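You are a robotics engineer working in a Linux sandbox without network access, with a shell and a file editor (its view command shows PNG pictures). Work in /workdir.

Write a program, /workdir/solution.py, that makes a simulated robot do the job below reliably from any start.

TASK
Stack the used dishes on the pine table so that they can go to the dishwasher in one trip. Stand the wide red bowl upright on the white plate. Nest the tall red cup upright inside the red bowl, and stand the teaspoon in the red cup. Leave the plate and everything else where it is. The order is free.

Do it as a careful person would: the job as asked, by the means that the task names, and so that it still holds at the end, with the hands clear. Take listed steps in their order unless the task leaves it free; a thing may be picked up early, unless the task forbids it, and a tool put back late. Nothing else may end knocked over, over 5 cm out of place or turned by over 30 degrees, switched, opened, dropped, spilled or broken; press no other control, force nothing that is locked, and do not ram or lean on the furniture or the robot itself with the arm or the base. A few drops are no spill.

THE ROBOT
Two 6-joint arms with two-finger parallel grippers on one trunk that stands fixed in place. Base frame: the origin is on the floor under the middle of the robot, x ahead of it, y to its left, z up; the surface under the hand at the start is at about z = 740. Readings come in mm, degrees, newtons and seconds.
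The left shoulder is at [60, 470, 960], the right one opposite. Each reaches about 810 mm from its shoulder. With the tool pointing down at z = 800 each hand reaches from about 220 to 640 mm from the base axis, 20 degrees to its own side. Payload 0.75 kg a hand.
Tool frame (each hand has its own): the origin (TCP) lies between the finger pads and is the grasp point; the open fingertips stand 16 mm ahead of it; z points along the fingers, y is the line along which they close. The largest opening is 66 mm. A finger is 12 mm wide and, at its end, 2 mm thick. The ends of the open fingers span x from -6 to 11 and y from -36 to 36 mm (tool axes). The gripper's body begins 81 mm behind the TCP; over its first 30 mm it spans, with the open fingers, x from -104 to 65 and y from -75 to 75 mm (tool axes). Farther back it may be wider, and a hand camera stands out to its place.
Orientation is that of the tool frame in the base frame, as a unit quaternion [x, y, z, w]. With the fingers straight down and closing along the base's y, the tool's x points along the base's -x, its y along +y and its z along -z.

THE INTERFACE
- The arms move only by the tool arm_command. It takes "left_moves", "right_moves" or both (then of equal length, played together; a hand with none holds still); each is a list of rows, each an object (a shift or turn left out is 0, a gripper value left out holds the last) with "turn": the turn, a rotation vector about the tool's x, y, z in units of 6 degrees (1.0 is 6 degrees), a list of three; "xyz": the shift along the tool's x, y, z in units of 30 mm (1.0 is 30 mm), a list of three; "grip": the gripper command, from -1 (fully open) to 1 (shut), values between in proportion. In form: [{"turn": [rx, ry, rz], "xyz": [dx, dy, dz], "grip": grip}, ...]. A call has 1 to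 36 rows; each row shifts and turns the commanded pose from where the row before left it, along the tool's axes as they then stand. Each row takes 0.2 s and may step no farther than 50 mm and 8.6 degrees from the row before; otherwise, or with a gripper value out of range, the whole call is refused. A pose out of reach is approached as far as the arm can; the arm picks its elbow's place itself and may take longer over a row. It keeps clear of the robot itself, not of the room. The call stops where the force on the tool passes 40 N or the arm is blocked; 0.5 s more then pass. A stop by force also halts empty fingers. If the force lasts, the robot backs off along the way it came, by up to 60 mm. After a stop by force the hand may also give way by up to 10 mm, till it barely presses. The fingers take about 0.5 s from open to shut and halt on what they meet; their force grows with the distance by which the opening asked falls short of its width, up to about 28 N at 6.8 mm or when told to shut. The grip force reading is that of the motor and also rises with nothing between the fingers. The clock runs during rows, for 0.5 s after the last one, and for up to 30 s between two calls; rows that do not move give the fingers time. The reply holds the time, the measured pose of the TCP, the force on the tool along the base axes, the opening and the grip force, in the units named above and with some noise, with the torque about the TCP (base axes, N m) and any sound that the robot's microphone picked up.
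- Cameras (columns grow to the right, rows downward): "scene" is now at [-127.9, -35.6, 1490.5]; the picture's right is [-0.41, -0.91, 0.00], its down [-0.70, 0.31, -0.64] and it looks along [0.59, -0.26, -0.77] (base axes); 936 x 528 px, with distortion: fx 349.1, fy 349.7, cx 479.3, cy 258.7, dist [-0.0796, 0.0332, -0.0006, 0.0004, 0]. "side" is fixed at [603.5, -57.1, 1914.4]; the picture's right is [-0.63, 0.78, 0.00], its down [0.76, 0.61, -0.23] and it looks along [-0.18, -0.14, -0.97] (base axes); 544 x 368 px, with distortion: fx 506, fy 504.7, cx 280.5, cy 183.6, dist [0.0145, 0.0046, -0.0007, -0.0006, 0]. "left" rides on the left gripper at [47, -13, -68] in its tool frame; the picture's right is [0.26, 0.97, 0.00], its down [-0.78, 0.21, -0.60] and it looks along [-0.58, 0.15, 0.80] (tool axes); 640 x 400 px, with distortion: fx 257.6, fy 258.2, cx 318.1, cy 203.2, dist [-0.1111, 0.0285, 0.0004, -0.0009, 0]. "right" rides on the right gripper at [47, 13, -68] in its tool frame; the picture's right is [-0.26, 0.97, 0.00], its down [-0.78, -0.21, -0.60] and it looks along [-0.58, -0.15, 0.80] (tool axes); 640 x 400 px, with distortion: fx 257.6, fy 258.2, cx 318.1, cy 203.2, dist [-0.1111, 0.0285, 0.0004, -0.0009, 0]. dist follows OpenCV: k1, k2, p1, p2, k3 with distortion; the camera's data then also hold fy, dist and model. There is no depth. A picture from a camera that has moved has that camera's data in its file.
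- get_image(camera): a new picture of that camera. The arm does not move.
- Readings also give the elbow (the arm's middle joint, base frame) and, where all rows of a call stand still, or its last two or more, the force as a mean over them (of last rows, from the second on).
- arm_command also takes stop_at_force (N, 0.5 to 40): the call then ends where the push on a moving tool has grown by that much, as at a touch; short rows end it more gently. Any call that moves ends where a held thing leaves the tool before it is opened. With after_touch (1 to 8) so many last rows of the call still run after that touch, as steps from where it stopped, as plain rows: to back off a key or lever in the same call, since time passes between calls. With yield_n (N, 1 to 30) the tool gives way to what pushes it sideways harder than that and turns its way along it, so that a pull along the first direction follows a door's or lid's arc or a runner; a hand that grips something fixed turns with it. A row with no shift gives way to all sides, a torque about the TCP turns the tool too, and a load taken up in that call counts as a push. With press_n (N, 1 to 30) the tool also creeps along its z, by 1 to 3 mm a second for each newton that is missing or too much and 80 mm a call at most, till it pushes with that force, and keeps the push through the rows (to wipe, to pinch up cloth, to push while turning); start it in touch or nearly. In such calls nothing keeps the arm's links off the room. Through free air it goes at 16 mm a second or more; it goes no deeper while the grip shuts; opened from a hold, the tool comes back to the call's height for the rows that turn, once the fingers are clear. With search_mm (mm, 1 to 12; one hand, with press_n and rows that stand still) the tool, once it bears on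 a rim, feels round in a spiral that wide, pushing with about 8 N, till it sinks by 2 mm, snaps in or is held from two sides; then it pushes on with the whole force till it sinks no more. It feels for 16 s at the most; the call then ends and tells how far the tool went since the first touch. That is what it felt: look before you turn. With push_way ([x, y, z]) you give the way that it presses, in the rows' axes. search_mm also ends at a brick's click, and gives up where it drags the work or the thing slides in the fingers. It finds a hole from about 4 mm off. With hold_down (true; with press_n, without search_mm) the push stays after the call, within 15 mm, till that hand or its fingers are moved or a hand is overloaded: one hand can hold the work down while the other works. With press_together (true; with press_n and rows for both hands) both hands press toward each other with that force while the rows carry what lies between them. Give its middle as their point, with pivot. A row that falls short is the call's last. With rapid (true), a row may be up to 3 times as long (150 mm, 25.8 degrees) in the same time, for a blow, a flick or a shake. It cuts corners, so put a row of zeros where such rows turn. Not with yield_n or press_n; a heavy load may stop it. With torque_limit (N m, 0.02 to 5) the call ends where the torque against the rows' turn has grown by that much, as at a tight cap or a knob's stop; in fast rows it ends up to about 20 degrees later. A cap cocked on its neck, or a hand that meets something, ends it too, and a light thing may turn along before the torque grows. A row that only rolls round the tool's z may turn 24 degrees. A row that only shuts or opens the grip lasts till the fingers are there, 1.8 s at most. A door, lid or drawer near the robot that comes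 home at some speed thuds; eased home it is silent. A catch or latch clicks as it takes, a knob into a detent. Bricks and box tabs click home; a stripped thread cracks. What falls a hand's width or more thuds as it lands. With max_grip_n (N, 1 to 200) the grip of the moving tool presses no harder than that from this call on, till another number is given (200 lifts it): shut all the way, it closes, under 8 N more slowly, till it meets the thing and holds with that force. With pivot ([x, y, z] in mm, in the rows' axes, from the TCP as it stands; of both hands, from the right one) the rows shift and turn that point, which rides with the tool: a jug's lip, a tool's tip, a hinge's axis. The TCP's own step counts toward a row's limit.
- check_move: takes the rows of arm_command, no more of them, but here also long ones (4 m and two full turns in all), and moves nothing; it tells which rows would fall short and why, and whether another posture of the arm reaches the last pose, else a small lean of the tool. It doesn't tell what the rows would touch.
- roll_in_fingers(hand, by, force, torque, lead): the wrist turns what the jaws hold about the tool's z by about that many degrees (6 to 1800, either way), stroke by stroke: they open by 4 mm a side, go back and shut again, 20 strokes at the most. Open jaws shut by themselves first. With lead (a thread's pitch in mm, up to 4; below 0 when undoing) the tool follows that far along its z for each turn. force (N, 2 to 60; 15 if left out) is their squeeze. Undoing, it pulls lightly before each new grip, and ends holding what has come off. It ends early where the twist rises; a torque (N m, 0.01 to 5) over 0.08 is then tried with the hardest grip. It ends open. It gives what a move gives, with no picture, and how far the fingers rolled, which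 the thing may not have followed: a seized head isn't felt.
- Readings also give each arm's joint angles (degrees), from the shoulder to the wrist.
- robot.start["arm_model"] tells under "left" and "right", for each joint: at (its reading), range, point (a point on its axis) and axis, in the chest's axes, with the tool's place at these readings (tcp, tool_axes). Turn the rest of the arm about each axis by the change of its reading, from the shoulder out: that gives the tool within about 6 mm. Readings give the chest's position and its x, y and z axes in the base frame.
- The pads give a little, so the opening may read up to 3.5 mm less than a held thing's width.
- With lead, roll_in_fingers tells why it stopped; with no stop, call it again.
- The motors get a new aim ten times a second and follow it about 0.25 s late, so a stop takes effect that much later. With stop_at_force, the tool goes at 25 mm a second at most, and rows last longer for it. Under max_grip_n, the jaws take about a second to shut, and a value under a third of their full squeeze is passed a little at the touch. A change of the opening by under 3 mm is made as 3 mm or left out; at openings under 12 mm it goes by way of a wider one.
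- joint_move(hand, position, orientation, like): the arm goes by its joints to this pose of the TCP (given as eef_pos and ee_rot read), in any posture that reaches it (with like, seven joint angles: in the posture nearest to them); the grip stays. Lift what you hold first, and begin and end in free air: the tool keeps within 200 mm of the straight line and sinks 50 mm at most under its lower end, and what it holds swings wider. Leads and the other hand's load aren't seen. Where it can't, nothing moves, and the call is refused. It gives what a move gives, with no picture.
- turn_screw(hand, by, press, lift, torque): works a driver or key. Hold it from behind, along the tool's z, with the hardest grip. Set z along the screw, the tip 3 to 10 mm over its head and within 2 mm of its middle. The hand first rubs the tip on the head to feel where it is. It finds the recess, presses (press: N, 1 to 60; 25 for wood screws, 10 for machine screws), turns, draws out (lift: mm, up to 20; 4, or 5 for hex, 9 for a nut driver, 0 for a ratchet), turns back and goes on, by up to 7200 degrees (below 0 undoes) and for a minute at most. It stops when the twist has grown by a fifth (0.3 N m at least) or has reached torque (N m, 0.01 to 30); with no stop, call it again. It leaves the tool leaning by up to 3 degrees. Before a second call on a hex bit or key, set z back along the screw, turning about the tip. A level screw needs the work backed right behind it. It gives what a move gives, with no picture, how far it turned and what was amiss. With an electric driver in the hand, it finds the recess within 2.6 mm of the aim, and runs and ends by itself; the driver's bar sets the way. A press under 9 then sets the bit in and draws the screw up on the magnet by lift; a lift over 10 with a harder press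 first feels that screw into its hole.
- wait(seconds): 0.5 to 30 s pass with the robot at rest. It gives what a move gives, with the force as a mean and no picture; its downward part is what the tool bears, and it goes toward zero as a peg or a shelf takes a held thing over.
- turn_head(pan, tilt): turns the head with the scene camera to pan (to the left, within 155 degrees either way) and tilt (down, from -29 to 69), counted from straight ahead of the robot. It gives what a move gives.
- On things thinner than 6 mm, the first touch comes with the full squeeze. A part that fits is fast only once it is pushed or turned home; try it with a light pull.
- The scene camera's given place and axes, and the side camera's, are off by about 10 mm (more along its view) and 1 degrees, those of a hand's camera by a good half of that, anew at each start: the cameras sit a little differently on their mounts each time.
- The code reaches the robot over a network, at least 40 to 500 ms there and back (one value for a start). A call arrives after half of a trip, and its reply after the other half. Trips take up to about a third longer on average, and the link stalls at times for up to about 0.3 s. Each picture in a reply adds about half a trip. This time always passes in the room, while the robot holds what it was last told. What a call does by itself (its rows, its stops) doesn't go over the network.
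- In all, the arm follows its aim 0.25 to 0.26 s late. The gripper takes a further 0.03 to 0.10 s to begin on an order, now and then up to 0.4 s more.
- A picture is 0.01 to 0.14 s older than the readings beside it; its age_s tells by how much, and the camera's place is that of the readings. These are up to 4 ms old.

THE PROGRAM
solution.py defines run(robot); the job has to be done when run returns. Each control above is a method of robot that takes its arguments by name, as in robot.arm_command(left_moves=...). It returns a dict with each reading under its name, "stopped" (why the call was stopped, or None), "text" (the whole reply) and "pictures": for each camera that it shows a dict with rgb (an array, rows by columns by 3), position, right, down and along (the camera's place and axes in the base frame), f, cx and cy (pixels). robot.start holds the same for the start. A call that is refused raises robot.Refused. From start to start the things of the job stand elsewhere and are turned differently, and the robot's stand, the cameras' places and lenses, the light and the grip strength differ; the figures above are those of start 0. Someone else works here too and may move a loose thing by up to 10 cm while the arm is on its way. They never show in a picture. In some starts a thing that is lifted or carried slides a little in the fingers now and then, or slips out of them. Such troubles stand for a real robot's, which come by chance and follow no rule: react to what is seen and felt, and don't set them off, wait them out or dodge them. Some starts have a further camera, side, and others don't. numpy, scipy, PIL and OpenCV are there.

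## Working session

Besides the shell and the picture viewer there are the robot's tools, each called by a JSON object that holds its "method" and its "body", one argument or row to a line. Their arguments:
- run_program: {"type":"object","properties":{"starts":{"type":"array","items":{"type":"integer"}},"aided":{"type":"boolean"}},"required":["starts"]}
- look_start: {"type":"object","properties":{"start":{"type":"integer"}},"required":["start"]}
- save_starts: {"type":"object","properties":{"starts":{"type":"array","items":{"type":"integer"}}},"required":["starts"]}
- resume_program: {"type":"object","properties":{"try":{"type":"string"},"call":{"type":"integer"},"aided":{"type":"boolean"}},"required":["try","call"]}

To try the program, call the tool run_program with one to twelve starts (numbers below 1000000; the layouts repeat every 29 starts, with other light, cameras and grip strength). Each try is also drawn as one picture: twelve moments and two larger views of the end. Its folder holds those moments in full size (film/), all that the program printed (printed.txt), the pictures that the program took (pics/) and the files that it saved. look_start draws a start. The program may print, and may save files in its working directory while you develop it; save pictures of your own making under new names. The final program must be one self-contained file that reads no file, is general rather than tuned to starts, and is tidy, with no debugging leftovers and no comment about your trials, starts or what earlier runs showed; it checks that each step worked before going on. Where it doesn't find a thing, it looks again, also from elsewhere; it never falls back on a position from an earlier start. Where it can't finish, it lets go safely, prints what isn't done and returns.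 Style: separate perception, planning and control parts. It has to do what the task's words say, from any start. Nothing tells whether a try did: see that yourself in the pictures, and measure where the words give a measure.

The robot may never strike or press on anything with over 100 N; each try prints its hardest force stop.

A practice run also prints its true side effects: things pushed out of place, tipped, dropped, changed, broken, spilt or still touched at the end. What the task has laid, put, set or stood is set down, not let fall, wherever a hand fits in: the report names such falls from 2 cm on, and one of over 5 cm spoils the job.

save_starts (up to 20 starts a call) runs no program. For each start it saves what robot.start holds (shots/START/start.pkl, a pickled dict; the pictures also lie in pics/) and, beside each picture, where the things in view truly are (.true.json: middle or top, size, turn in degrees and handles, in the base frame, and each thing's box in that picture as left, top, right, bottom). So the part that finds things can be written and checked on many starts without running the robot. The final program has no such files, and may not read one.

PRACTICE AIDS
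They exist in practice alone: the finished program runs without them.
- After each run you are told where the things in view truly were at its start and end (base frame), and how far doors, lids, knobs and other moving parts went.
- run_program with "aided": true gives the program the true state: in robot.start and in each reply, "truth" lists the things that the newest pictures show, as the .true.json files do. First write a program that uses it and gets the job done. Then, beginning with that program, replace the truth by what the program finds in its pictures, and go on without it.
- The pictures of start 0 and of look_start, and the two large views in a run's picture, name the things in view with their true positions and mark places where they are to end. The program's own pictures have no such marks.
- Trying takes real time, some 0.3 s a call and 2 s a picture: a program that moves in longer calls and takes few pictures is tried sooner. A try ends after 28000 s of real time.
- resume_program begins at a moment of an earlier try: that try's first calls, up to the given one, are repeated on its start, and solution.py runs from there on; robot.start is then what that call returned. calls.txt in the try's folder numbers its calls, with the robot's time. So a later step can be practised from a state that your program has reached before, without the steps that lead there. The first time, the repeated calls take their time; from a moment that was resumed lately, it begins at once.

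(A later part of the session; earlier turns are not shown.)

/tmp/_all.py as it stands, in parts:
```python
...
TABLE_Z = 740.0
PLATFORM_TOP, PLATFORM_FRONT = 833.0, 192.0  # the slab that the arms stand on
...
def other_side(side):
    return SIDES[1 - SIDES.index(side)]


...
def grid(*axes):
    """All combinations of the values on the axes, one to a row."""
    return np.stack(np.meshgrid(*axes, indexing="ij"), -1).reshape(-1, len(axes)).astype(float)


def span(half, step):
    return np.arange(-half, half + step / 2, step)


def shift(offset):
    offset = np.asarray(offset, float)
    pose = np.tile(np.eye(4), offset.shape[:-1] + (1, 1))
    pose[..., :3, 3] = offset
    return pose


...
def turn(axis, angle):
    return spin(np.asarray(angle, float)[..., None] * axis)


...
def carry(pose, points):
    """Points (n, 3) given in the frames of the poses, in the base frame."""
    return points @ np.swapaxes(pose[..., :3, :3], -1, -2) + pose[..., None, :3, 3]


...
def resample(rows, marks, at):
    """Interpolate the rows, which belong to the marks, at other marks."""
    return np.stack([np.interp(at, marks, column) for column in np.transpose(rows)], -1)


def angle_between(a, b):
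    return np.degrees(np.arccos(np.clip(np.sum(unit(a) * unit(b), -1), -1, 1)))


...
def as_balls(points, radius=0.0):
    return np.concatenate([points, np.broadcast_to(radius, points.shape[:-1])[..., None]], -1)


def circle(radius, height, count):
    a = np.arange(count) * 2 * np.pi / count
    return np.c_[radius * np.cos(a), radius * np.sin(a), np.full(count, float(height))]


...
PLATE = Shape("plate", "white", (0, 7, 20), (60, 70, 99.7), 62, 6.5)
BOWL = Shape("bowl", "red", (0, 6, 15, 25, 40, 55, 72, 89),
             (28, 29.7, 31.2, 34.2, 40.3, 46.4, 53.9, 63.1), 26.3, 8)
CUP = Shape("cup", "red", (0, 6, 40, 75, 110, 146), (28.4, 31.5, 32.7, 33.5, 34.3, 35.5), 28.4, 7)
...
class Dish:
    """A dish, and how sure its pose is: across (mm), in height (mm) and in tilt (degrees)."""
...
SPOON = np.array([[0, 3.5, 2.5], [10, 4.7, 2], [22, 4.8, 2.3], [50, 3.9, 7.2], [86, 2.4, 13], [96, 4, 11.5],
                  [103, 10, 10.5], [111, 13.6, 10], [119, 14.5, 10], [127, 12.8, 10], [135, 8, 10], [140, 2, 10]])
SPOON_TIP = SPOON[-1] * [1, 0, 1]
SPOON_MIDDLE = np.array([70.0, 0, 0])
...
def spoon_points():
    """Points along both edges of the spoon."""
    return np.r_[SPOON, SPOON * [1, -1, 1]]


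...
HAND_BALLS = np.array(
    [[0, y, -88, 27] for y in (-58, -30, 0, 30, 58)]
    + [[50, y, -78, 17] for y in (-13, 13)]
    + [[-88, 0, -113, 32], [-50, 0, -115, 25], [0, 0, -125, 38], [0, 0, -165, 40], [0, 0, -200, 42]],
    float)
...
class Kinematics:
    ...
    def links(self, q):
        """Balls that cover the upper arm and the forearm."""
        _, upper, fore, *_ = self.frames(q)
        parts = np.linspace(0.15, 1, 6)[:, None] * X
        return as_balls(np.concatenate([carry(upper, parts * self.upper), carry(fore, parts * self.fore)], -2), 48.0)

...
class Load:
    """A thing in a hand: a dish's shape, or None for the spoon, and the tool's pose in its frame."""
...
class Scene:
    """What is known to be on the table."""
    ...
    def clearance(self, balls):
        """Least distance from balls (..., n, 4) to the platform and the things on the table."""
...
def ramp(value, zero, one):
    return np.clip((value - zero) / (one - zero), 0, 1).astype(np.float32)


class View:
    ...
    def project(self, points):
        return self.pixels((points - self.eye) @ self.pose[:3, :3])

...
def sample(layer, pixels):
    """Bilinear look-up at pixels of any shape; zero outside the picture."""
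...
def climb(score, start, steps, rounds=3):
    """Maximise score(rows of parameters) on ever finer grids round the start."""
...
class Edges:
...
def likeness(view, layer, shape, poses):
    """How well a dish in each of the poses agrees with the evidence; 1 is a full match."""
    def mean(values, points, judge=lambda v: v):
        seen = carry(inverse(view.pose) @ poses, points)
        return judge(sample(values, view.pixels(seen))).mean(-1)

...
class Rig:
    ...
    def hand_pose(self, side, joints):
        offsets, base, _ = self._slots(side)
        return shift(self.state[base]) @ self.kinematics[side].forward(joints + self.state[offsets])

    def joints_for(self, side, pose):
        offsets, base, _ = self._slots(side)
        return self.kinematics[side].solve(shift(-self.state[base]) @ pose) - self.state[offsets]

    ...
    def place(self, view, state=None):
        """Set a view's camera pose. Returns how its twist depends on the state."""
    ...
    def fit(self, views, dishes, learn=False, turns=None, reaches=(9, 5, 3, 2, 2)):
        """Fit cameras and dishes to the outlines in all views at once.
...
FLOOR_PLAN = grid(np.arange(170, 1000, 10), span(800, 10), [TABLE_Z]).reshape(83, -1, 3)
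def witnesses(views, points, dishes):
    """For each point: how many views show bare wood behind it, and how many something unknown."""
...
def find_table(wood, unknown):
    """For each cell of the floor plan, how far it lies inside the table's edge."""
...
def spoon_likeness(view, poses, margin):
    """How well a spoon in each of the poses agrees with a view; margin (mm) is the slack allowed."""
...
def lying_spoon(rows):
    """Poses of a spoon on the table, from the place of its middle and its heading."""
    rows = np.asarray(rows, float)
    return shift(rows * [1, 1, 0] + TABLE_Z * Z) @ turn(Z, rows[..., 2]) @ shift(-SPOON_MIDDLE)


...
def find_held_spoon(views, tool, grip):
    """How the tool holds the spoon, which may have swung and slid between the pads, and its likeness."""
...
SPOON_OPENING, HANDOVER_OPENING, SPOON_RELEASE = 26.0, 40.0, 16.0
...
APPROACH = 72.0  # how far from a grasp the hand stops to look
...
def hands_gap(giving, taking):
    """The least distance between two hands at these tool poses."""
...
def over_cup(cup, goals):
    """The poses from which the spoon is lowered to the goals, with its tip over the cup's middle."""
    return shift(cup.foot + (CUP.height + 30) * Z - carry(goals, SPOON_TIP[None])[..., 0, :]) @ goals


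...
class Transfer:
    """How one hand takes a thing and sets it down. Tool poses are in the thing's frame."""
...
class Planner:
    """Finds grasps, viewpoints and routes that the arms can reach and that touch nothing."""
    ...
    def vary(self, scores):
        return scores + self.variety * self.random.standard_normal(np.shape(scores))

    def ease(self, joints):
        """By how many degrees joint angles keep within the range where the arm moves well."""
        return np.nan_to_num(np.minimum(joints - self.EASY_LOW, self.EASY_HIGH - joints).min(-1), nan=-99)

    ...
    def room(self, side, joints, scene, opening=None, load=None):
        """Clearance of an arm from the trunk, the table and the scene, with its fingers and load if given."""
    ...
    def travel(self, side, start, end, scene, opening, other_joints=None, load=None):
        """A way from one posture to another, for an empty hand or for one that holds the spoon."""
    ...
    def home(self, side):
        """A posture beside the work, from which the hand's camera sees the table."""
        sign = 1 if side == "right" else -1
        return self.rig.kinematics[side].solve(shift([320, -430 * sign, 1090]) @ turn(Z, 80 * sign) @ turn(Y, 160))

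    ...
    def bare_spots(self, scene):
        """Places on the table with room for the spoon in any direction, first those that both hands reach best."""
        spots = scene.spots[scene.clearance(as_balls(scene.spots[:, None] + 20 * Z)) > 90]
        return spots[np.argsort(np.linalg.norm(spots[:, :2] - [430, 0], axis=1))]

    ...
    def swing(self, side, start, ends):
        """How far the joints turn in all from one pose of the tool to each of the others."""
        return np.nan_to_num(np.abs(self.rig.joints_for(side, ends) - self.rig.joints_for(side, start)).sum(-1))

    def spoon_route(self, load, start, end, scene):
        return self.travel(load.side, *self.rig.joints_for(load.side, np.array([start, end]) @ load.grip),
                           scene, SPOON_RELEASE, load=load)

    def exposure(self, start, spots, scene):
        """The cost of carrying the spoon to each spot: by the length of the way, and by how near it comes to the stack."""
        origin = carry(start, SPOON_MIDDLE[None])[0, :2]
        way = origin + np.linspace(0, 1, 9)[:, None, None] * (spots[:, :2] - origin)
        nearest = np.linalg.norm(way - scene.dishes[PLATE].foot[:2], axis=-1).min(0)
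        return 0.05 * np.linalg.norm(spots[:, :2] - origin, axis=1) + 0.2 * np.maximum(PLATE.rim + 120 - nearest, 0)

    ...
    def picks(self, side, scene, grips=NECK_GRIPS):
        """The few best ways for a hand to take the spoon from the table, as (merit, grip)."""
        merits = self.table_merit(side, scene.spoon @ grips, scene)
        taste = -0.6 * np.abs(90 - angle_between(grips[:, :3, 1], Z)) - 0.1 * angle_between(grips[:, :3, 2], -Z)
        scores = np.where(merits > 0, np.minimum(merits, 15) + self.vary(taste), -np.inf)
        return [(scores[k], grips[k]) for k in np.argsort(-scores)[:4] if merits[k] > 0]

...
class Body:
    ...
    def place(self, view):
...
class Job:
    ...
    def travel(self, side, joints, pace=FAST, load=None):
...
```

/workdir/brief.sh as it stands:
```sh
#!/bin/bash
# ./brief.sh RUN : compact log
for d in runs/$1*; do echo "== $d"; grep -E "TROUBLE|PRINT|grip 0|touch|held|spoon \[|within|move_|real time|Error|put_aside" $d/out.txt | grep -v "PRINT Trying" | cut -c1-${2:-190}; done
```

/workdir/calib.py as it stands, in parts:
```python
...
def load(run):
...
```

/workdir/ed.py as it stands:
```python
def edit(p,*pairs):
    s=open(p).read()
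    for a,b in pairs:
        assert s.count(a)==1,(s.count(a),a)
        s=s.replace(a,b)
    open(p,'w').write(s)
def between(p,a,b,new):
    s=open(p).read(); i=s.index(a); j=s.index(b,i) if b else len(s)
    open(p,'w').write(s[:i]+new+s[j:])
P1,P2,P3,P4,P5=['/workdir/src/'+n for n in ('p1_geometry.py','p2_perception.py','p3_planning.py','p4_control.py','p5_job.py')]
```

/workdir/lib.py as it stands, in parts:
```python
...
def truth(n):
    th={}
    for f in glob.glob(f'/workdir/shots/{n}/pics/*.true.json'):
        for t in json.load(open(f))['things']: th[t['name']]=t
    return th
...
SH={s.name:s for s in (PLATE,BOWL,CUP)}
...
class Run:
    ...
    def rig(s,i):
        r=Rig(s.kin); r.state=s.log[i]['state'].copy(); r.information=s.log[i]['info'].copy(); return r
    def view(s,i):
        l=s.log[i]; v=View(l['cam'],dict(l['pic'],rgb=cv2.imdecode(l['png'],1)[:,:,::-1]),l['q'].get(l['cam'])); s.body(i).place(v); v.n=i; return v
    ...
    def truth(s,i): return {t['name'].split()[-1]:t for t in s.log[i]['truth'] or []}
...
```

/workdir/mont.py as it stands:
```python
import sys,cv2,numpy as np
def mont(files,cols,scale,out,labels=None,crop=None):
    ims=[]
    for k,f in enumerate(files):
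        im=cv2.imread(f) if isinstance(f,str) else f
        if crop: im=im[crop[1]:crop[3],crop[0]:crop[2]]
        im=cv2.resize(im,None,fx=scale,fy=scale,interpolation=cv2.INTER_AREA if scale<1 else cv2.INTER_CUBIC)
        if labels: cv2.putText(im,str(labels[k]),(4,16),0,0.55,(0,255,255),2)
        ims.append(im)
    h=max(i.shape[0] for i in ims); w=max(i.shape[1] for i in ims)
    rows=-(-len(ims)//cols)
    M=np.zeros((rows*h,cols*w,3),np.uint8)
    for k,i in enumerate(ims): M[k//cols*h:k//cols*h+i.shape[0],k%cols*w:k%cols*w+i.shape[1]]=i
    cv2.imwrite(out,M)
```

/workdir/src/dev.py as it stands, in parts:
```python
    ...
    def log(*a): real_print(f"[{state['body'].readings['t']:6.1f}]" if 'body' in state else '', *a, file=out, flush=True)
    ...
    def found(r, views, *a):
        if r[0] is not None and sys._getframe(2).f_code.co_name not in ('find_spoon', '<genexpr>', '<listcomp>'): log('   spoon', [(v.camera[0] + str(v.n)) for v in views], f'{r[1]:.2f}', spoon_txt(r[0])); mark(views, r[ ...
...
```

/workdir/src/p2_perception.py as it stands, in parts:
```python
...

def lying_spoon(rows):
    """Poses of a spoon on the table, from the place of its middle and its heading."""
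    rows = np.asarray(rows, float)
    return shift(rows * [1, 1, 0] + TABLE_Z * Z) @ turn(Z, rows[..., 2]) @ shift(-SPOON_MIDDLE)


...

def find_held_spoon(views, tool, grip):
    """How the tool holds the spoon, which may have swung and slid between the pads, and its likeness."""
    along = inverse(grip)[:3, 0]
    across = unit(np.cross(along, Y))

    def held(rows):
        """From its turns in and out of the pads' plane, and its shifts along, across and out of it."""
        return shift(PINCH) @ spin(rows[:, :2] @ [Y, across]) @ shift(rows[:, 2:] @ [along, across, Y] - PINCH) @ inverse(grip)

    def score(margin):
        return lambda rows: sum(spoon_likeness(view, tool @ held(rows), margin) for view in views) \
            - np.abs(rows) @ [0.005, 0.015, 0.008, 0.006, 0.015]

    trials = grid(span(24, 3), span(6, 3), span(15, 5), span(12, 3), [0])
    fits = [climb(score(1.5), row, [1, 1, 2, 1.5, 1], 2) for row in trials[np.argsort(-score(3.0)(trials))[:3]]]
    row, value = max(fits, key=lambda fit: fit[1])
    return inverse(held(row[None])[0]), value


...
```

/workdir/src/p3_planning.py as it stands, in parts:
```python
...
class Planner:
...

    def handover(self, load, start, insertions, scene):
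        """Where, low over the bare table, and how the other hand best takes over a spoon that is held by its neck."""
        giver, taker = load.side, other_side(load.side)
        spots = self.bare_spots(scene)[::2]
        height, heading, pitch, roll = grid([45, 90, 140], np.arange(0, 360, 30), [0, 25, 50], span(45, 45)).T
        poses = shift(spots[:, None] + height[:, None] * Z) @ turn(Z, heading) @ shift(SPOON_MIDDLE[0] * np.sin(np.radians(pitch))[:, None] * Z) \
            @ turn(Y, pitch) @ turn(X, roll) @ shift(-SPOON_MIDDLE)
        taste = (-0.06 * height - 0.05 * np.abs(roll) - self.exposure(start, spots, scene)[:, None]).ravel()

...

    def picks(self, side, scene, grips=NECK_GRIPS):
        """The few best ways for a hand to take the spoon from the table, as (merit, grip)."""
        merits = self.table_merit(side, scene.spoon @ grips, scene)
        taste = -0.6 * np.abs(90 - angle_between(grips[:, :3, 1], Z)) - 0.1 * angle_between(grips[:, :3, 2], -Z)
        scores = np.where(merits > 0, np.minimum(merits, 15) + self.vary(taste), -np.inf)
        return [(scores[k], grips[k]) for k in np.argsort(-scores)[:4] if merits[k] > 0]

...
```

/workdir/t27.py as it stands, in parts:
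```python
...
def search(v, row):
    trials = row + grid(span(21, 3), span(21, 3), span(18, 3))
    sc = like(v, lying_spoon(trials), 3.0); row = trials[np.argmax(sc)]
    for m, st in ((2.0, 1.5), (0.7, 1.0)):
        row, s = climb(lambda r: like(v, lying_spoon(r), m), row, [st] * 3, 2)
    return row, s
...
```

```bash
cd /workdir && python3 - <<'E'
from ed import *
between(P3,"    def handover(self","    def picks(self",'''    def comfort(self, side, tools, scene):
        """How well an arm reaches each of the tool poses in free air, and the pose behind it."""
        joints = self.rig.joints_for(side, tools[:, None] @ shift(np.outer([0, -APPROACH], Z)))
        comfort = np.minimum(self.ease(joints).min(1), 22)
        comfort[comfort > 0] = np.minimum(comfort[comfort > 0], self.room(side, joints[comfort > 0], scene).min(1) - 25)
        return comfort

    def offers(self, load, start, scene):
        """Poses, low over the bare table, in which a hand can hold the spoon out, and their merits."""
        spots = self.bare_spots(scene)[::2]
        height, heading, pitch, roll = grid([45, 90, 140], np.arange(0, 360, 30), [0, 25, 50], span(45, 45)).T
        middle = height + SPOON_MIDDLE[0] * np.sin(np.radians(pitch))
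        turns = turn(Z, heading) @ turn(Y, pitch) @ turn(X, roll) @ shift(-SPOON_MIDDLE)
        poses = (shift(spots[:, None] + middle[:, None] * Z) @ turns).reshape(-1, 4, 4)
        taste = (-0.06 * height - 0.05 * np.abs(roll) - self.exposure(start, spots, scene)[:, None]).ravel()
        comfort = self.comfort(load.side, poses @ load.grip, scene)
        merits = taste + comfort - 0.05 * self.swing(load.side, start @ load.grip, poses @ load.grip)
        return poses[comfort > 5], merits[comfort > 5]

    def handover(self, load, start, insertions, scene):
        """Where and how the other hand best takes over a spoon that is held by its neck."""
        giver, taker = load.side, other_side(load.side)
        poses, offered = self.offers(load, start, scene)
        options, plans = [], []
        for grip, goal, merit in insertions:
            gap = hands_gap(load.grip, grip)
            if gap > 18 and len(poses):
                comfort = self.comfort(taker, poses @ grip, scene)
                scores = self.vary(offered + comfort + merit + 0.3 * gap - 0.02 * self.swing(taker, goal @ grip, poses @ grip))
                scores[comfort < 5] = -np.inf
                options += [(scores[k], grip, goal, poses[k]) for k in np.argsort(-scores)[:4] if comfort[k] > 5]
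        for score, grip, goal, pose in sorted(options, key=lambda option: -option[0])[:20]:
            standoff = grip @ shift(-APPROACH * Z)
            ways = (self.spoon_route(load, start, pose, scene),
                    self.travel(taker, self.home(taker), self.rig.joints_for(taker, pose @ standoff), scene,
                                HANDOVER_OPENING, self.rig.joints_for(giver, pose @ load.grip)),
                    self.spoon_route(Load(taker, None, grip), pose, over_cup(scene.dishes[CUP], goal), scene))
            if all(way is not None for way in ways):
                sweep = np.r_[ways[2], [self.rig.joints_for(taker, goal @ grip)]]
                length = sum(np.abs(np.diff(way, axis=0)).sum() for way in ways[::2])
                plans.append((pose, Transfer(taker, grip, standoff, goal, sweep, score - 0.02 * length)))
            if len(plans) == 5:
                break
        return max(plans, key=lambda plan: plan[1].merit, default=(None, None))

''')
E
(python3 t44.py 0 > /tmp/a0.txt & python3 t44.py 1 > /tmp/a1.txt; wait); sort -n /tmp/a0.txt /tmp/a1.txt | cut -c1-230
```

```text
 0 pl[ 333. -312.] sp[269. -46.]  -169 | l m45.6 at[330. -80. 910.] pitch 25 gap27 len 446 T 6.3s plate 174/ 132/ 132 hi 270 > len 366 T 4.8s  0.6s 3.3s
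 1 pl[328.  75.] sp[297. 295.]    36 | l m 8.3 at[530. 160. 934.] pitch 50 gap28 len 501 T 5.4s plate 122/  37/ 119 hi 225 > len 311 T 3.5s  0.5s 3.0s
 2 pl[ 320. -115.] sp[277.  72.]    88 | l m38.9 at[330.  80. 839.] pitch 50 gap29 len 223 T 4.0s plate  92/  92/  95 hi 134 > len 456 T 4.5s  0.5s 5.0s
 3 pl[287.   4.] sp[319. 227.]   -10 | l m45.1 at[330. 200. 934.] pitch 50 gap27 len 307 T 6.5s plate 125/ 101/ 101 hi 234 > len 294 T 3.3s  0.6s 3.2s
 4 pl[ 331. -159.] sp[325. 164.]   133 | l m52.0 at[370. 160. 910.] pitch 25 gap27 len 287 T 3.6s plate 223/ 219/ 221 hi 210 > len 459 T 5.8s  0.5s 2.7s
 5 pl[ 317. -145.] sp[484. 187.]    12 | l m55.9 at[450. 120. 884.] pitch 50 gap27 len 269 T 4.4s plate 272/ 197/ 197 hi 164 > len 406 T 3.8s  0.6s 3.3s
 6 pl[ 288. -202.] sp[276. 181.]  -159 | l m50.8 at[290.  80. 910.] pitch 25 gap27 len 452 T 6.6s plate 283/ 182/ 182 hi 250 > len 415 T 4.9s  0.6s 3.0s
 7 pl[ 330. -145.] sp[320. 210.]   -62 | l m51.7 at[330. 160. 884.] pitch 50 gap28 len 318 T 7.9s plate 255/ 205/ 205 hi 204 > len 423 T 4.0s  0.5s 2.9s
 8 pl[361. -16.] sp[349. 278.]    18 | l m39.6 at[410. 200. 884.] pitch 50 gap28 len 277 T 5.1s plate 194/ 121/ 121 hi 144 > len 370 T 3.5s  0.5s 2.6s
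 9 pl[ 323. -171.] sp[310.  73.]  -143 | l m49.6 at[290.  80. 910.] pitch 25 gap27 len 292 T 6.2s plate 144/ 140/ 153 hi 230 > len 390 T 4.9s  0.5s 3.0s
10 pl[292. -60.] sp[376. 142.]    -9 | l m52.1 at[290. 160. 839.] pitch 50 gap27 len 287 T 6.1s plate 119/ 119/ 120 hi 159 > len 420 T 4.1s  0.5s 2.8s
11 pl[287.   3.] sp[377. 226.]  -179 | l m38.8 at[450. 160. 884.] pitch 50 gap27 len 269 T 6.1s plate 140/ 114/ 126 hi 152 > len 371 T 3.7s  0.5s 2.8s
12 pl[ 324. -283.] sp[484.  59.]   106 | l m52.4 at[490.   0. 910.] pitch 25 gap31 len 292 T 2.9s plate 278/ 228/ 228 hi 210 > len 445 T 5.5s  0.7s 3.6s
13 pl[473.   6.] sp[588. 218.]   -54 | l m15.2 at[410. 200. 839.] pitch 50 gap22 len 312 T 5.8s plate 141/  98/ 104 hi 119 > len 401 T 5.5s  0.6s 2.9s
14 pl[321.  52.] sp[391. 343.]   -81 | l m19.0 at[530.  80. 910.] pitch 25 gap27 len 439 T 7.2s plate 199/ 107/ 111 hi 170 > len 343 T 5.7s  0.5s 2.9s
15 pl[ 335. -316.] sp[477.  43.]   148 | l m46.3 at[450.   0. 860.] pitch 25 gap31 len 249 T 4.4s plate 286/ 236/ 236 hi 160 > len 529 T 6.1s  0.7s 3.7s
16 pl[390.  18.] sp[424. 257.]   -79 | l m30.5 at[290. 200. 884.] pitch 50 gap27 len 307 T 7.9s plate 141/ 108/ 108 hi 144 > len 347 T 5.5s  0.6s 3.1s
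17 pl[ 324. -196.] sp[312.  53.]  -135 | l m53.7 at[330.  40. 910.] pitch 25 gap27 len 292 T 6.6s plate 149/ 135/ 136 hi 230 > len 376 T 4.9s  0.6s 3.5s
18 pl[ 321. -305.] sp[363.  46.]    42 | l m56.6 at[370.   0. 860.] pitch 25 gap27 len 242 T 3.8s plate 254/ 209/ 209 hi 160 > len 579 T 7.7s  0.8s 4.0s
19 pl[ 326. -108.] sp[305. 106.]    33 | l m57.8 at[290. 120. 839.] pitch 50 gap29 len 326 T 5.6s plate 115/ 115/ 131 hi 184 > len 429 T 4.1s  0.5s 5.0s
20 pl[370.  48.] sp[294. 286.]   110 | l m 1.8 at[570.   0. 934.] pitch 50 gap27 len 567 T 5.6s plate 150/  15/ 106 hi 198 > len 372 T 4.1s  0.6s 3.2s
21 pl[308. -82.] sp[372. 199.]   109 | l m50.9 at[370. 120. 839.] pitch 50 gap27 len 240 T 4.6s plate 188/ 111/ 111 hi 134 > len 430 T 4.1s  0.6s 3.1s
22 pl[333. -64.] sp[337. 155.]   123 | l m43.4 at[450. 120. 934.] pitch 50 gap27 len 315 T 4.0s plate 119/ 100/ 118 hi 194 > len 346 T 3.5s  0.6s 3.1s
23 pl[328.  15.] sp[385. 245.]  -103 | l m31.9 at[370. 240. 910.] pitch 25 gap27 len 291 T 7.9s plate 137/ 129/ 129 hi 230 > len 375 T 5.8s  0.5s 3.1s
24 pl[ 330. -209.] sp[349.  47.]   -88 | l m51.9 at[330.  80. 839.] pitch 50 gap27 len 234 T 8.6s plate 157/ 157/ 189 hi 139 > len 531 T 5.0s  0.6s 3.2s
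25 pl[ 312. -131.] sp[322.  79.]    89 | l m51.0 at[370.  80. 884.] pitch 50 gap27 len 266 T 4.2s plate 110/ 110/ 119 hi 184 > len 381 T 3.7s  0.6s 5.7s
26 pl[429. -20.] sp[670. 214.]    95 | l m-4.1 at[330. 200. 910.] pitch 25 gap27 len 467 T 4.6s plate 236/ 114/ 141 hi 170 > len 338 T 5.0s  0.5s 2.9s
27 pl[ 309. -184.] sp[353.  57.]    59 | l m56.4 at[450.  40. 860.] pitch 25 gap27 len 255 T 2.9s plate 145/ 143/ 165 hi 126 > len 522 T 6.3s  0.7s 3.5s
28 pl[312.  38.] sp[272. 359.]   -88 | l m14.0 at[290. 240. 839.] pitch 50 gap26 len 343 T 8.0s plate 223/ 103/ 103 hi 160 > len 409 T 5.2s  0.5s 2.9s
```

```bash
cd /workdir && ./brief.sh 032_start119 230 | sed -n 1,200p | cut -c1-230 | tail -62
```

```text
[ 187.3] put_aside
[ 200.0]    touch [452.3 202.8 762. ] [-3.3, 2.7, 10.5] tips 745.2
[ 214.1]    spoon ['s58', 'l59', 'r60'] 0.81 [461.9 203.  747. ] yaw 22 z 742 err[-3.1  4.   0. ] T(22.0, 13, [737.0, 758.0])
[ 214.1] move_spoon
[ 220.5]    spoon ['l61'] 0.65 [458.7 201.5 747. ] yaw 23 z 742 err[-6.3  2.5  0. ] T(22.0, 13, [737.0, 758.0])
[ 220.5]    spoon ['l61'] 0.30 [459.2 203.3 747. ] yaw -147 z 742 err[-5.8  4.3  0. ] T(22.0, 13, [737.0, 758.0])
[ 224.1]    spoon ['l62'] 0.61 [457.2 201.  747. ] yaw 24 z 742 err[-7.8  2.   0. ] T(22.0, 13, [737.0, 758.0])
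[ 228.4]    touch [449.7 196.  760.9] [-2.3, 2.0, 10.3] tips 742.1
[ 230.5]    left grip 0 -> 5.2 26.9 [448.9 196.7 761. ] F [6.4, -2.8, 4.1]
[ 241.5]    held ['s63', 'l64', 'r65'] 0.50 [294.7 207.4 904.1] yaw 59 z 856 err[-5.3  2.4  2.1] T(47.0, 88, [844.0, 960.0]) change [-0.  -3.9 -1.1] hold [62.   0.3 14.7]
[ 241.5] TROUBLE the spoon has shifted in the fingers
[ 241.5] put_aside
[ 256.5]    touch [279.8 194.5 762.9] [-1.5, 2.6, 7.1] tips 745.2
[ 267.7]    spoon ['s66', 'l67', 'r68'] 1.06 [292.8 196.  747. ] yaw 7 z 742 err[-4.2  2.   0. ] T(7.0, 5, [739.0, 755.0])
[ 267.7] move_spoon
[ 274.0]    spoon ['l69'] 0.66 [292.5 195.7 747. ] yaw 6 z 742 err[-4.5  1.7  0. ] T(7.0, 5, [739.0, 755.0])
[ 274.0]    spoon ['l69'] 0.27 [292.3 196.7 747. ] yaw -168 z 742 err[-4.7  2.7  0. ] T(7.0, 5, [739.0, 755.0])
[ 276.8]    spoon ['l70'] 0.63 [293.  195.5 747. ] yaw 7 z 742 err[-4.   1.5  0. ] T(7.0, 5, [739.0, 755.0])
[ 281.1]    touch [291.1 200.9 763.2] [-4.1, 6.3, 14.0] tips 743.2
[ 283.2]    left grip 0 -> 1.8 26.8 [290.9 200.4 763.5] F [-0.5, -0.6, 2.8]
[ 284.2] TROUBLE the left hand has no good grip
[ 290.3]    spoon ['s71', 'l72', 'r73'] 0.93 [289.7 205.8 747. ] yaw 22 z 742 err[-4.3  2.8  0. ] T(20.0, 13, [737.0, 758.0])
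[ 290.3] move_spoon
[ 296.4]    spoon ['l74'] 0.58 [288.2 205.  747. ] yaw 22 z 742 err[-5.8  2.   0. ] T(20.0, 13, [737.0, 758.0])
[ 296.4]    spoon ['l74'] 0.29 [294.2 210.  747. ] yaw -149 z 742 err[0.2 7.  0. ] T(20.0, 13, [737.0, 758.0])
[ 299.9]    spoon ['l75'] 0.61 [287.2 204.  747. ] yaw 21 z 742 err[-6.8  1.   0. ] T(20.0, 13, [737.0, 758.0])
[ 304.3]    touch [276.8 202.  760.1] [-5.3, 7.4, 11.7] tips 742.2
[ 306.4]    left grip 0 -> 5.6 26.7 [276.5 202.2 760.5] F [-1.1, 1.6, -0.2]
[ 312.1] TROUBLE the left arm stopped: stopped in row 14 (left hand): the held thing left the tool; the commanded pose is now the measured one
[ 312.1] put_aside
[ 320.4]    touch [405.7 191.8 760. ] [-4.9, 4.6, 10.6] tips 742.2
[ 332.0]    spoon ['s76', 'l77', 'r78'] 0.45 [758.  251.3 747. ] yaw -52 z 742 err[492.  153.3 -12. ] T(-87.0, 7, [744.0, 774.0])
[ 342.0]    within ['l80'] 0.0 off axis 9
[ 350.0]    within ['r82'] 0.0 off axis 8
[ 358.7]    spoon ['s76', 'l77', 'r78', 'l83'] 0.81 [266.3 112.8 747. ] yaw -89 z 742 err[  0.3  14.8 -12. ] T(-87.0, 7, [744.0, 774.0])
[ 358.7] move_spoon
[ 367.1]    spoon ['l84'] 0.35 [254.5 116.1 747. ] yaw -82 z 742 err[-11.5  18.1 -12. ] T(-87.0, 7, [744.0, 774.0])
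[ 367.1]    spoon ['l84'] 0.30 [256.3 110.3 747. ] yaw 99 z 742 err[ -9.7  12.3 -12. ] T(-87.0, 7, [744.0, 774.0])
[ 370.7]    spoon ['l85'] 0.38 [254.  119.1 747. ] yaw -81 z 742 err[-12.   21.1 -12. ] T(-87.0, 7, [744.0, 774.0])
[ 375.1]    touch [255.6 130.4 763.1] [-0.4, 2.3, 11.6] tips 742.8
[ 377.1]    left grip 0 -> 0.0 26.7 [254.7 131.6 762.1] F [5.2, -4.6, -0.1]
[ 378.0]    left grip 0 -> 0.0 26.2 [254.2 132.1 761.8] F [4.4, -3.6, 0.3]
[ 379.5] TROUBLE the left hand has no good grip
[ 388.7]    spoon ['s86', 'l87', 'r88'] 0.45 [764.8 240.6 747. ] yaw -49 z 742 err[497.8 139.6 -12. ] T(-65.0, 9, [742.0, 775.0])
[ 398.6]    within ['l90'] 0.0 off axis 9
[ 407.0]    within ['r92'] 0.0 off axis 8
[ 415.4]    spoon ['s86', 'l87', 'r88', 'l93'] 0.67 [259.  125.7 747. ] yaw -70 z 742 err[ -8.   24.7 -12. ] T(-65.0, 9, [742.0, 775.0])
[ 415.4] move_spoon
[ 424.3]    spoon ['l94'] 0.45 [252.7 116.4 747. ] yaw -63 z 742 err[-14.3  15.4 -12. ] T(-65.0, 9, [742.0, 775.0])
[ 424.3]    spoon ['l94'] 0.32 [262.7 101.7 747. ] yaw 123 z 742 err[ -4.3   0.7 -12. ] T(-65.0, 9, [742.0, 775.0])
[ 427.9]    spoon ['l95'] 0.44 [249.  123.2 747. ] yaw -61 z 742 err[-18.   22.2 -12. ] T(-65.0, 9, [742.0, 775.0])
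[ 432.2]    touch [245.2 133.4 762.5] [-0.9, 1.6, 10.4] tips 743.0
[ 434.3]    left grip 0 -> 3.8 27.3 [244.3 134.7 761.8] F [4.4, -4.5, 0.8]
[ 454.2]    left grip 0 -> 0.0 25.5 [483.7  14.5 928.4] F [2.5, -1.0, 4.7]
[ 454.2]    held ['s96', 'l97', 'r98'] 0.39 [494.    9.3 914.6] yaw 48 z 869 err[-10.  -15.7  16.6] T(44.0, 66, [831.0, 964.0]) change [  0.  -14.1   5.1] hold [62.   3.9 15.6]
[ 454.2] TROUBLE the left hand has lost its load
[ 454.2] put_aside
[ 465.1]    touch [439.7 122.5 757.4] [-3.1, 4.4, 11.7] tips 741.5
[ 479.2] move_dish cup
[ 494.1]    right grip 0 -> 3.1 27.1 [272.8 -16.5 892.8] F [0.2, -0.2, 5.4]
[ 526.9] PRINT Not done: nesting the cup upright in the bowl; standing the spoon in the cup.
[ 526.9] real time 920 pictures 118
```

```bash
cd /workdir && awk '/\[ 432.2\]/,/\[ 479.2\] move_dish/' runs/032_start119/out.txt | cut -c1-260; python3 - <<'E'
from lib import *
r=Run('032_start119')
for i in (93,94,95,96,97,98,99,100,101):
    t=r.truth(i); print(i,r.log[i]['cam'],r.log[i]['t'],{k:(v['centre'],v['tilt']) for k,v in t.items() if k in('cup','bowl','teaspoon','plate')})
E
ls runs/032_start119
```

```text
[ 432.2]    touch [245.2 133.4 762.5] [-0.9, 1.6, 10.4] tips 743.0
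[ 433.3]       l pace4 at [245.2 133.4 762.5] off [-1.3 -0.4 -1.4] 0.6deg F [2.2, -3.3, 0.6] w 25.5
[ 434.3]    left grip 0 -> 3.8 27.3 [244.3 134.7 761.8] F [4.4, -4.5, 0.8]
[ 436.0]       l pace10 at [240.9 138.3 796.3] off [ -3.4   3.6 -10.5] 1.3deg F [4.9, -7.3, -8.7] w 3.5
[ 436.0] hand_over
[ 436.0] carry_spoon
[ 453.3]       l pace20 at [483.6  14.5 928.3] off [-0.4 -0.3  2.7] 0.4deg F [1.9, -0.7, 3.8] w 0.0
[ 454.2]    left grip 0 -> 0.0 25.5 [483.7  14.5 928.4] F [2.5, -1.0, 4.7]
[ 454.2]    held ['s96', 'l97', 'r98'] 0.39 [494.    9.3 914.6] yaw 48 z 869 err[-10.  -15.7  16.6] T(44.0, 66, [831.0, 964.0]) change [  0.  -14.1   5.1] hold [62.   3.9 15.6]
[ 454.2] TROUBLE the left hand has lost its load
[ 454.2] PRINT Trying again: the left hand has lost its load
[ 454.2] withdraw
[ 454.2] put_aside
[ 454.2] lay_spoon
[ 454.2] carry_spoon
[ 460.6]       l pace20 at [441.  124.4 808.3] off [1.5 1.5 3.8] 0.6deg F [2.4, -1.5, 5.5] w 0.0
[ 462.0]       l pace10 at [441.  124.6 775.2] off [1.5 1.7 3.7] 0.3deg F [1.4, -0.3, 5.3] w 0.0
[ 462.8]       l pace10 at [439.1 123.4 771.5] off [-0.4  0.5  0. ] 0.1deg F [0.7, 0.4, 4.5] w 0.0
[ 465.1]    touch [439.7 122.5 757.4] [-3.1, 4.4, 11.7] tips 741.5
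[ 466.1]       l pace4 at [439.5 122.6 757.3] off [-0.  -0.2 -2.1] 0.2deg F [3.9, -1.2, 5.3] w 0.0
[ 468.0]    left grip 26.0 -> 25.2 0.0 [438.8 117.5 761.2] F [1.6, -5.3, 2.0]
[ 469.0]       l pace10 at [438.3 117.7 761.8] off [ -0.5   0.2 -11.4] 0.3deg F [10.7, -8.0, -4.4] w 25.5
[ 469.9]       l pace10 at [433.8 120.  761.8] off [ -5.    2.6 -11.4] 1.5deg F [7.8, -6.9, -8.1] w 25.9
[ 470.9]       l pace10 at [435.5 119.  770.1] off [-3.3  1.6 -3.1] 1.0deg F [9.1, -9.2, -7.4] w 25.9
[ 472.4]       l pace10 at [435.1 120.  806.3] off [-3.6  2.6 -4.9] 0.9deg F [4.4, -3.3, -9.1] w 25.9
[ 476.0]       l pace36 at [ 319.2  436.2 1087.1] off [ 2.9  1.  -3.9] 0.7deg F [9.9, -0.1, 4.3] w 25.9
[ 479.2]    left grip 66.0 -> 66.1 0.0 [ 317.5  436.4 1087.5] F [-3.2, 0.4, -2.6]
[ 479.2] survey
[ 479.2] other_views
[ 479.2]    fit ['s99', 'l100', 'r101'] L  | plate [283.9   7.5 740. ] t0.0 96/99 err[-3.1  3.5 -0. ] T0 | bowl [283.8   3.8 747.3] t0.5 213/249 err[-4.8  3.7  0.8] T0 | cup [283.6   8.8 767.8] t23.0 274/300 err[-4.   3.8  1. ] T23
[ 479.2] move_dish cup
93 left 411.1 {'bowl': ([289.0, -1.0, 791.0], 0), 'plate': ([287.0, 4.0, 750.0], 0), 'cup': ([289.0, -1.0, 840.0], 0), 'teaspoon': ([267.0, 101.0, 759.0], 9)}
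94 left 424.3 {'bowl': ([289.0, -1.0, 791.0], 0), 'plate': ([287.0, 4.0, 750.0], 0), 'cup': ([289.0, -1.0, 840.0], 0), 'teaspoon': ([267.0, 101.0, 759.0], 9)}
95 left 427.9 {'bowl': ([289.0, -1.0, 791.0], 0), 'plate': ([287.0, 4.0, 750.0], 0), 'cup': ([289.0, -1.0, 840.0], 0), 'teaspoon': ([267.0, 101.0, 759.0], 9)}
96 scene 454.2 {'bowl': ([289.0, 0.0, 791.0], 0), 'plate': ([287.0, 4.0, 750.0], 0), 'cup': ([293.0, -23.0, 834.0], 23), 'teaspoon': ([504.0, 24.0, 898.0], 66)}
97 left 454.2 {'bowl': ([289.0, 0.0, 791.0], 0), 'plate': ([287.0, 4.0, 750.0], 0), 'cup': ([293.0, -23.0, 834.0], 23), 'teaspoon': ([504.0, 25.0, 898.0], 66)}
98 right 454.2 {'bowl': ([289.0, 0.0, 791.0], 0), 'plate': ([287.0, 4.0, 750.0], 0), 'cup': ([293.0, -23.0, 834.0], 23), 'teaspoon': ([504.0, 25.0, 898.0], 66)}
99 scene 479.2 {'bowl': ([289.0, 0.0, 791.0], 0), 'plate': ([287.0, 4.0, 750.0], 0), 'cup': ([293.0, -23.0, 834.0], 23), 'teaspoon': ([478.0, 123.0, 747.0], 18)}
100 left 479.2 {'bowl': ([289.0, 0.0, 791.0], 0), 'plate': ([287.0, 4.0, 750.0], 0), 'cup': ([293.0, -23.0, 834.0], 23), 'teaspoon': ([478.0, 123.0, 747.0], 18)}
101 right 479.2 {'bowl': ([289.0, 0.0, 791.0], 0), 'plate': ([287.0, 4.0, 750.0], 0), 'cup': ([293.0, -23.0, 834.0], 23), 'teaspoon': ([478.0, 123.0, 747.0], 18)}
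calls.txt
film
film.png
log.pkl
out.txt
pics
printed.txt
solution.py
```

```bash
cd /workdir && ls runs/032_start119/film; grep -n -E "^ *[0-9]+" runs/032_start119/calls.txt | awk '$0 ~ /4[2-5][0-9]\.[0-9]/' | cut -c1-150 | head -30; python3 - <<'E'
from lib import *
r=Run('032_start119')
for i in (94,95):
    rig=r.rig(i); P=Planner(rig); q=r.log[i]['q']['left']; T=rig.hand_pose('left',q)
    sc=Scene({CUP:Dish(CUP,shift([285,3,766.])),BOWL:Dish(BOWL,shift([285,3,746.5]))})
    for dz in (0,-14):
        T2=shift([0,0,dz])@T
        b=as_balls(carry(T2,HAND_BALLS[:,:3]),HAND_BALLS[:,3])
        print(i,q,T2[:3,3],'z',T2[:3,2].round(2),'y',T2[:3,1].round(2),[round(float(sc.clearance(x[None]))) for x in b], sc.clearance(rig.kinematics['left'].links(q)))
E
```

```text
00_0s.png
01_36s.png
02_66s.png
03_106s.png
04_153s.png
05_226s.png
06_306s.png
07_346s.png
08_394s.png
09_479s.png
10_497s.png
11_527s.png
297:297 424.3 s arm_command
298:298 424.4 s get_image
299:299 425.6 s arm_command
300:300 427.1 s arm_command
301:301 427.9 s arm_command
302:302 428.0 s get_image
303:303 429.2 s arm_command
304:304 430.0 s arm_command
305:305 432.2 s arm_command
306:306 433.3 s arm_command
307:307 434.3 s arm_command
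308:308 436.0 s arm_command
309:309 444.1 s arm_command
310:310 451.9 s arm_command
311:311 453.3 s arm_command
312:312 454.2 s arm_command
313:313 454.3 s get_image
314:314 454.6 s get_image
315:315 454.8 s get_image
94 [ 49.8  22.8 113.3  26.7  43.8 142.7] [260.5 137.1 809.1] z [-0.2 -0.2 -0.9] y [-0.9 -0.3  0.3] [96, 86, 78, 63, 56, 53, 49, 61, 83, 89, 106, 126] 117.12019789665203
94 [ 49.8  22.8 113.3  26.7  43.8 142.7] [260.5 137.1 795.1] z [-0.2 -0.2 -0.9] y [-0.9 -0.3  0.3] [92, 80, 71, 53, 43, 44, 41, 51, 73, 86, 101, 119] 117.12019789665203
95 [ 52.   27.3 114.7  30.7  36.  147.4] [251.6 126.8 774.8] z [-0.2 -0.2 -0.9] y [-0.8 -0.4  0.3] [84, 70, 53, 33, 22, 30, 22, 21, 46, 64, 90, 105] 97.17331557042249
95 [ 52.   27.3 114.7  30.7  36.  147.4] [251.6 126.8 760.8] z [-0.2 -0.2 -0.9] y [-0.8 -0.4  0.3] [87, 69, 49, 26, 11, 27, 15, 12, 39, 56, 83, 101] 97.17331557042249
```

```bash
cd /workdir && python3 - <<'E'
from ed import *
between(P2,"def lying_spoon(rows):","def find_held_spoon(",'''def lying_spoon(rows, plate=None):
    """Poses of a spoon at rest, from the place of its middle and its heading; where it meets the plate, it lies on top."""
    rows = np.asarray(rows, float)
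    pose = shift(rows * [1, 1, 0] + TABLE_Z * Z) @ turn(Z, rows[..., 2])
    if plate is not None:
        x, pitches = np.arange(0, SPOON_TIP[0] + 1, 5), span(16, 2)
        half, z = resample(SPOON[:, 1:], SPOON[:, 0], x).T
        along, underside = x - SPOON_MIDDLE[0], z - np.where(x > 100, 0.69 * half, 2)
        out = np.linalg.norm((carry(pose, along[:, None] * X) - plate.foot)[..., :2], axis=-1)
        ground = np.interp(out, [PLATE.floor_radius, PLATE.rim, PLATE.rim + 1], [PLATE.floor_height, PLATE.height, 0])
        lifts = np.array([(ground - underside + np.tan(np.radians(pitch)) * along).max(-1) for pitch in pitches])
        pose = pose @ shift(lifts.min(0)[..., None] * Z) @ turn(Y, pitches[lifts.argmin(0)])
    return pose @ shift(-SPOON_MIDDLE)


def lying_likeness(view, poses, plate, margin):
    """The likeness of a spoon at rest; unlike the table's edge, it has wood or the plate on both sides."""
    flanks = np.array([carry(poses, SPOON * [1, sign, 0] + 12 * sign * Y) for sign in (-1, 1)])
    on_plate = np.linalg.norm((flanks - plate.foot)[..., :2], axis=-1) < PLATE.rim
    pixels = view.project(flanks)
    ground = np.where(on_plate, sample(view.maps["white"], pixels), sample(view.maps["wood"], pixels))
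    return spoon_likeness(view, poses, margin) * ramp(ground.mean(-1).min(0), 0.1, 0.35)


def refine_spoon(views, pose, plate, reach):
    """The best pose of a spoon that lies within reach (mm, degrees) of the given one, and its likeness."""
    def score(margin):
        def judge(rows):
            poses = lying_spoon(rows, plate)
            return sum(lying_likeness(view, poses, plate, margin) for view in views)
        return judge

    row = np.r_[carry(pose, SPOON_MIDDLE[None])[0, :2], np.degrees(np.arctan2(pose[1, 0], pose[0, 0]))]
    rows = row + grid(*[span(reach, 3)] * 3)
    row = rows[np.argmax(score(3.0)(rows))]
    for margin, step in ((2.0, 1.5), (0.7, 1.0)):
        row, value = climb(score(margin), row, [step] * 3, 2)
    return lying_spoon(row, plate), value


def turned_round(pose):
    return pose @ shift(2 * SPOON_MIDDLE) @ turn(Z, 180)


def odd_spots(view, table, plate):
    """Places that may be the spoon's bowl: grey spots on the table in reach, and dim ones on the plate."""
    cells = cv2.resize(FLOOR_PLAN, None, fx=2.5, fy=2.5) + 10 * Z
    in_reach = (cells[..., 0] > PLATFORM_FRONT) & (np.hypot(cells[..., 0], np.abs(cells[..., 1]) - 250) < 850)
    on_table = cv2.resize(cv2.dilate(table, np.ones((5, 5))), None, fx=2.5, fy=2.5) > 0
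    on_plate = np.linalg.norm((cells - plate.foot)[..., :2], axis=-1) < PLATE.rim
    pixels = view.project(cells + 8 * Z * on_plate[..., None])
    tone, wood, white = (sample(view.maps[name], pixels) for name in ("tone", "wood", "white"))
    spots = []
    for layer, ground, region, count in ((tone[..., 2], wood, on_table & in_reach, 15), (-white, white, on_plate, 5)):
        spot = cv2.GaussianBlur(layer, (0, 0), 2) - cv2.GaussianBlur(layer, (0, 0), 6)
        spot *= (spot == cv2.dilate(spot, np.ones((9, 9)))) & (cv2.blur(ground, (25, 25)) > 0.3) & region
        spots += list(cells.reshape(-1, 3)[np.argsort(-spot, axis=None)[:count]])
    return np.array(spots)


def find_spoon(views, table, plate, refuted=()):
    """The pose of the lying spoon and its likeness, trying it in every direction from every odd spot.

    Refuted poses, where a close look showed no spoon, count for less.
    """
    def trust(poses):
        points = carry(poses, spoon_points())
        near = [np.linalg.norm(points - carry(pose, spoon_points()), axis=-1).max(-1) < 30 for pose in refuted]
        return (points[..., 0].mean(-1) > PLATFORM_FRONT) * 0.7 ** sum(near)

    spots = np.concatenate([odd_spots(view, table, plate) for view in views]) * [1, 1, 0]
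    poses = lying_spoon(spots[:, None] + np.c_[circle(-48, 0, 120)[:, :2], np.arange(0, 360, 3)], plate)
    scores = [trust(poses) * lying_likeness(view, poses, plate, 5.0) for view in views]
    guesses = {(k, np.argmax(score[k])) for score in (*scores, sum(scores)) for k in np.argsort(-score.max(1))[:3]}
    fits = sorted((refine_spoon(views, poses[guess], plate, 9) for guess in sorted(guesses)), key=lambda fit: -fit[1])
    fits += [refine_spoon(views, turned_round(pose), plate, 12) for pose, _ in fits[:3]]
    return max(((pose, trust(pose) * score) for pose, score in fits), key=lambda found: found[1])


''')
E
cat > t45.py <<'E'
from lib import *
import re
def ctx(r,idx):
    views=[r.view(i) for i in idx]
    for k in range(max(idx),-1,-1):
        d=dict(r.log[k].get('dishes',[]))
        if 'plate' in d: break
    ds=[Dish(SH[n],T) for n,T in d.items()]
    return views,Dish(PLATE,d['plate']),ds
def table_of(r):
    vs=[r.view(i) for i in range(1,12) if r.log[i]['cam']]
    for v in vs: r.rig(min(30,len(r.log)-1)).place(v)
    ds=[Dish(SH[n],T) for n,T in r.log[9].get('dishes',[])]
    return find_table(*witnesses(vs,FLOOR_PLAN,ds))
if __name__=='__main__':
  for d in sorted(sum((glob.glob('runs/'+a+'*') for a in sys.argv[3:]),[]))[int(sys.argv[1])::int(sys.argv[2])]:
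    r = Run(os.path.basename(d)); table=table_of(r); last=None; seen=set()
    for line in open(d + '/out.txt'):
        m = re.search(r"   spoon (\[.*?\]) (\S+) .*err\[(.*?)\]", line)
        if not m or m.group(1) in seen: continue
        seen.add(m.group(1))
        idx = [int(x[1:]) for x in eval(m.group(1))]; err = np.array(m.group(3).split(), float)
        views,plate,ds=ctx(r,idx); t=next((r.truth(i)['teaspoon'] for i in idx[::-1] if 'teaspoon' in r.truth(i)),None); t0=time.time(); extra=''
        if len(idx)>=3: last,v=find_spoon(views,table,plate)
        else:
            extra=f'rev {refine_spoon(views,turned_round(last),plate,21)[1]:.2f}'; last,v=refine_spoon(views,last,plate,21)
        c=carry(last,np.array([[70,0,7.]]))[0]
        print(os.path.basename(d),idx,f'old {m.group(2)} {err} new {v:.2f} {c-t["centre"]} yaw {np.degrees(np.arctan2(last[1,0],last[0,0])):.0f}/{t["yaw"]} pitch {angle_between(last[:3,0],Z)-90:.0f} T{t["tilt"]} {extra} {time.time()-t0:.1f}s',flush=True)
E
python3 t45.py 0 1 032_start119
```

```text
032_start119 [45, 46, 47] old 1.03 [-3.4  1.8  0. ] new 1.06 [-2.2  2.8  0. ] yaw -9/-10.0 pitch 0 T0  0.7s
032_start119 [48] old 0.66 [-3.7  3.8  0. ] new 0.65 [-2.2  3.3  0. ] yaw -10/-10.0 pitch 0 T17 rev 0.36 0.1s
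032_start119 [49] old 0.00 [20.3 89.8  0. ] new 0.11 [13.8 71.8  0. ] yaw -30/-6.0 pitch 0 T13 rev 0.10 0.1s
032_start119 [50, 51, 52] old 0.86 [-4.5  2.   0. ] new 0.86 [-3.9  2.8  0. ] yaw -4/-6.0 pitch 0 T13  0.6s
032_start119 [53] old 0.67 [-4.2  2.3  0. ] new 0.68 [-3.9  2.3  0. ] yaw -4/-6.0 pitch 0 T13 rev 0.31 0.1s
032_start119 [54] old 0.68 [-4.   2.3  0. ] new 0.68 [-3.9  2.3  0. ] yaw -4/-6.0 pitch 0 T13 rev 0.31 0.1s
032_start119 [58, 59, 60] old 0.81 [-3.1  4.   0. ] new 0.79 [-2.9  4.5  0. ] yaw 22/22.0 pitch 0 T13  0.7s
032_start119 [61] old 0.65 [-6.3  2.5  0. ] new 0.65 [-6.6  2.5  0. ] yaw 23/22.0 pitch 0 T13 rev 0.30 0.1s
032_start119 [62] old 0.61 [-7.8  2.   0. ] new 0.60 [-8.1  2.   0. ] yaw 23/22.0 pitch 0 T13 rev 0.30 0.1s
032_start119 [66, 67, 68] old 1.06 [-4.2  2.   0. ] new 1.05 [-3.4  2.7  0. ] yaw 7/7.0 pitch 0 T5  0.6s
032_start119 [69] old 0.66 [-4.5  1.7  0. ] new 0.66 [-4.9  1.7  0. ] yaw 6/7.0 pitch 0 T5 rev 0.27 0.1s
032_start119 [70] old 0.63 [-4.   1.5  0. ] new 0.63 [-4.4  1.5  0. ] yaw 7/7.0 pitch 0 T5 rev 0.28 0.1s
032_start119 [71, 72, 73] old 0.93 [-4.3  2.8  0. ] new 0.93 [-3.3  3.5  0. ] yaw 22/20.0 pitch 0 T13  0.6s
032_start119 [74] old 0.58 [-5.8  2.   0. ] new 0.58 [-5.6  2.   0. ] yaw 22/20.0 pitch 0 T13 rev 0.29 0.1s
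032_start119 [75] old 0.61 [-6.8  1.   0. ] new 0.62 [-6.6  1.   0. ] yaw 21/20.0 pitch 0 T13 rev 0.29 0.1s
032_start119 [76, 77, 78] old 0.45 [492.  153.3 -12. ] new 0.51 [-6.5 -0.8 -0.4] yaw -89/-87.0 pitch 6 T7  0.7s
032_start119 [76, 77, 78, 83] old 0.81 [  0.3  14.8 -12. ] new 0.88 [-3.  14.2 -4.1] yaw -91/-87.0 pitch -6 T7  1.1s
032_start119 [84] old 0.35 [-11.5  18.1 -12. ] new 0.39 [-7.3 17.2 -5.3] yaw -80/-87.0 pitch -4 T7 rev 0.33 0.1s
032_start119 [85] old 0.38 [-12.   21.1 -12. ] new 0.45 [-8.4 23.5 -5. ] yaw -77/-87.0 pitch -6 T7 rev 0.31 0.1s
032_start119 [86, 87, 88] old 0.45 [497.8 139.6 -12. ] new 0.49 [-1.5 -1.8 -0.2] yaw -64/-65.0 pitch 6 T9  0.7s
032_start119 [86, 87, 88, 93] old 0.67 [ -8.   24.7 -12. ] new 0.87 [-5.1 11.6 -4.1] yaw -71/-65.0 pitch -6 T9  1.1s
032_start119 [94] old 0.45 [-14.3  15.4 -12. ] new 0.47 [-12.2  17.   -4.5] yaw -61/-65.0 pitch -6 T9 rev 0.32 0.1s
032_start119 [95] old 0.44 [-18.   22.2 -12. ] new 0.43 [-14.5  22.5  -3.2] yaw -59/-65.0 pitch -6 T9 rev 0.26 0.1s
```

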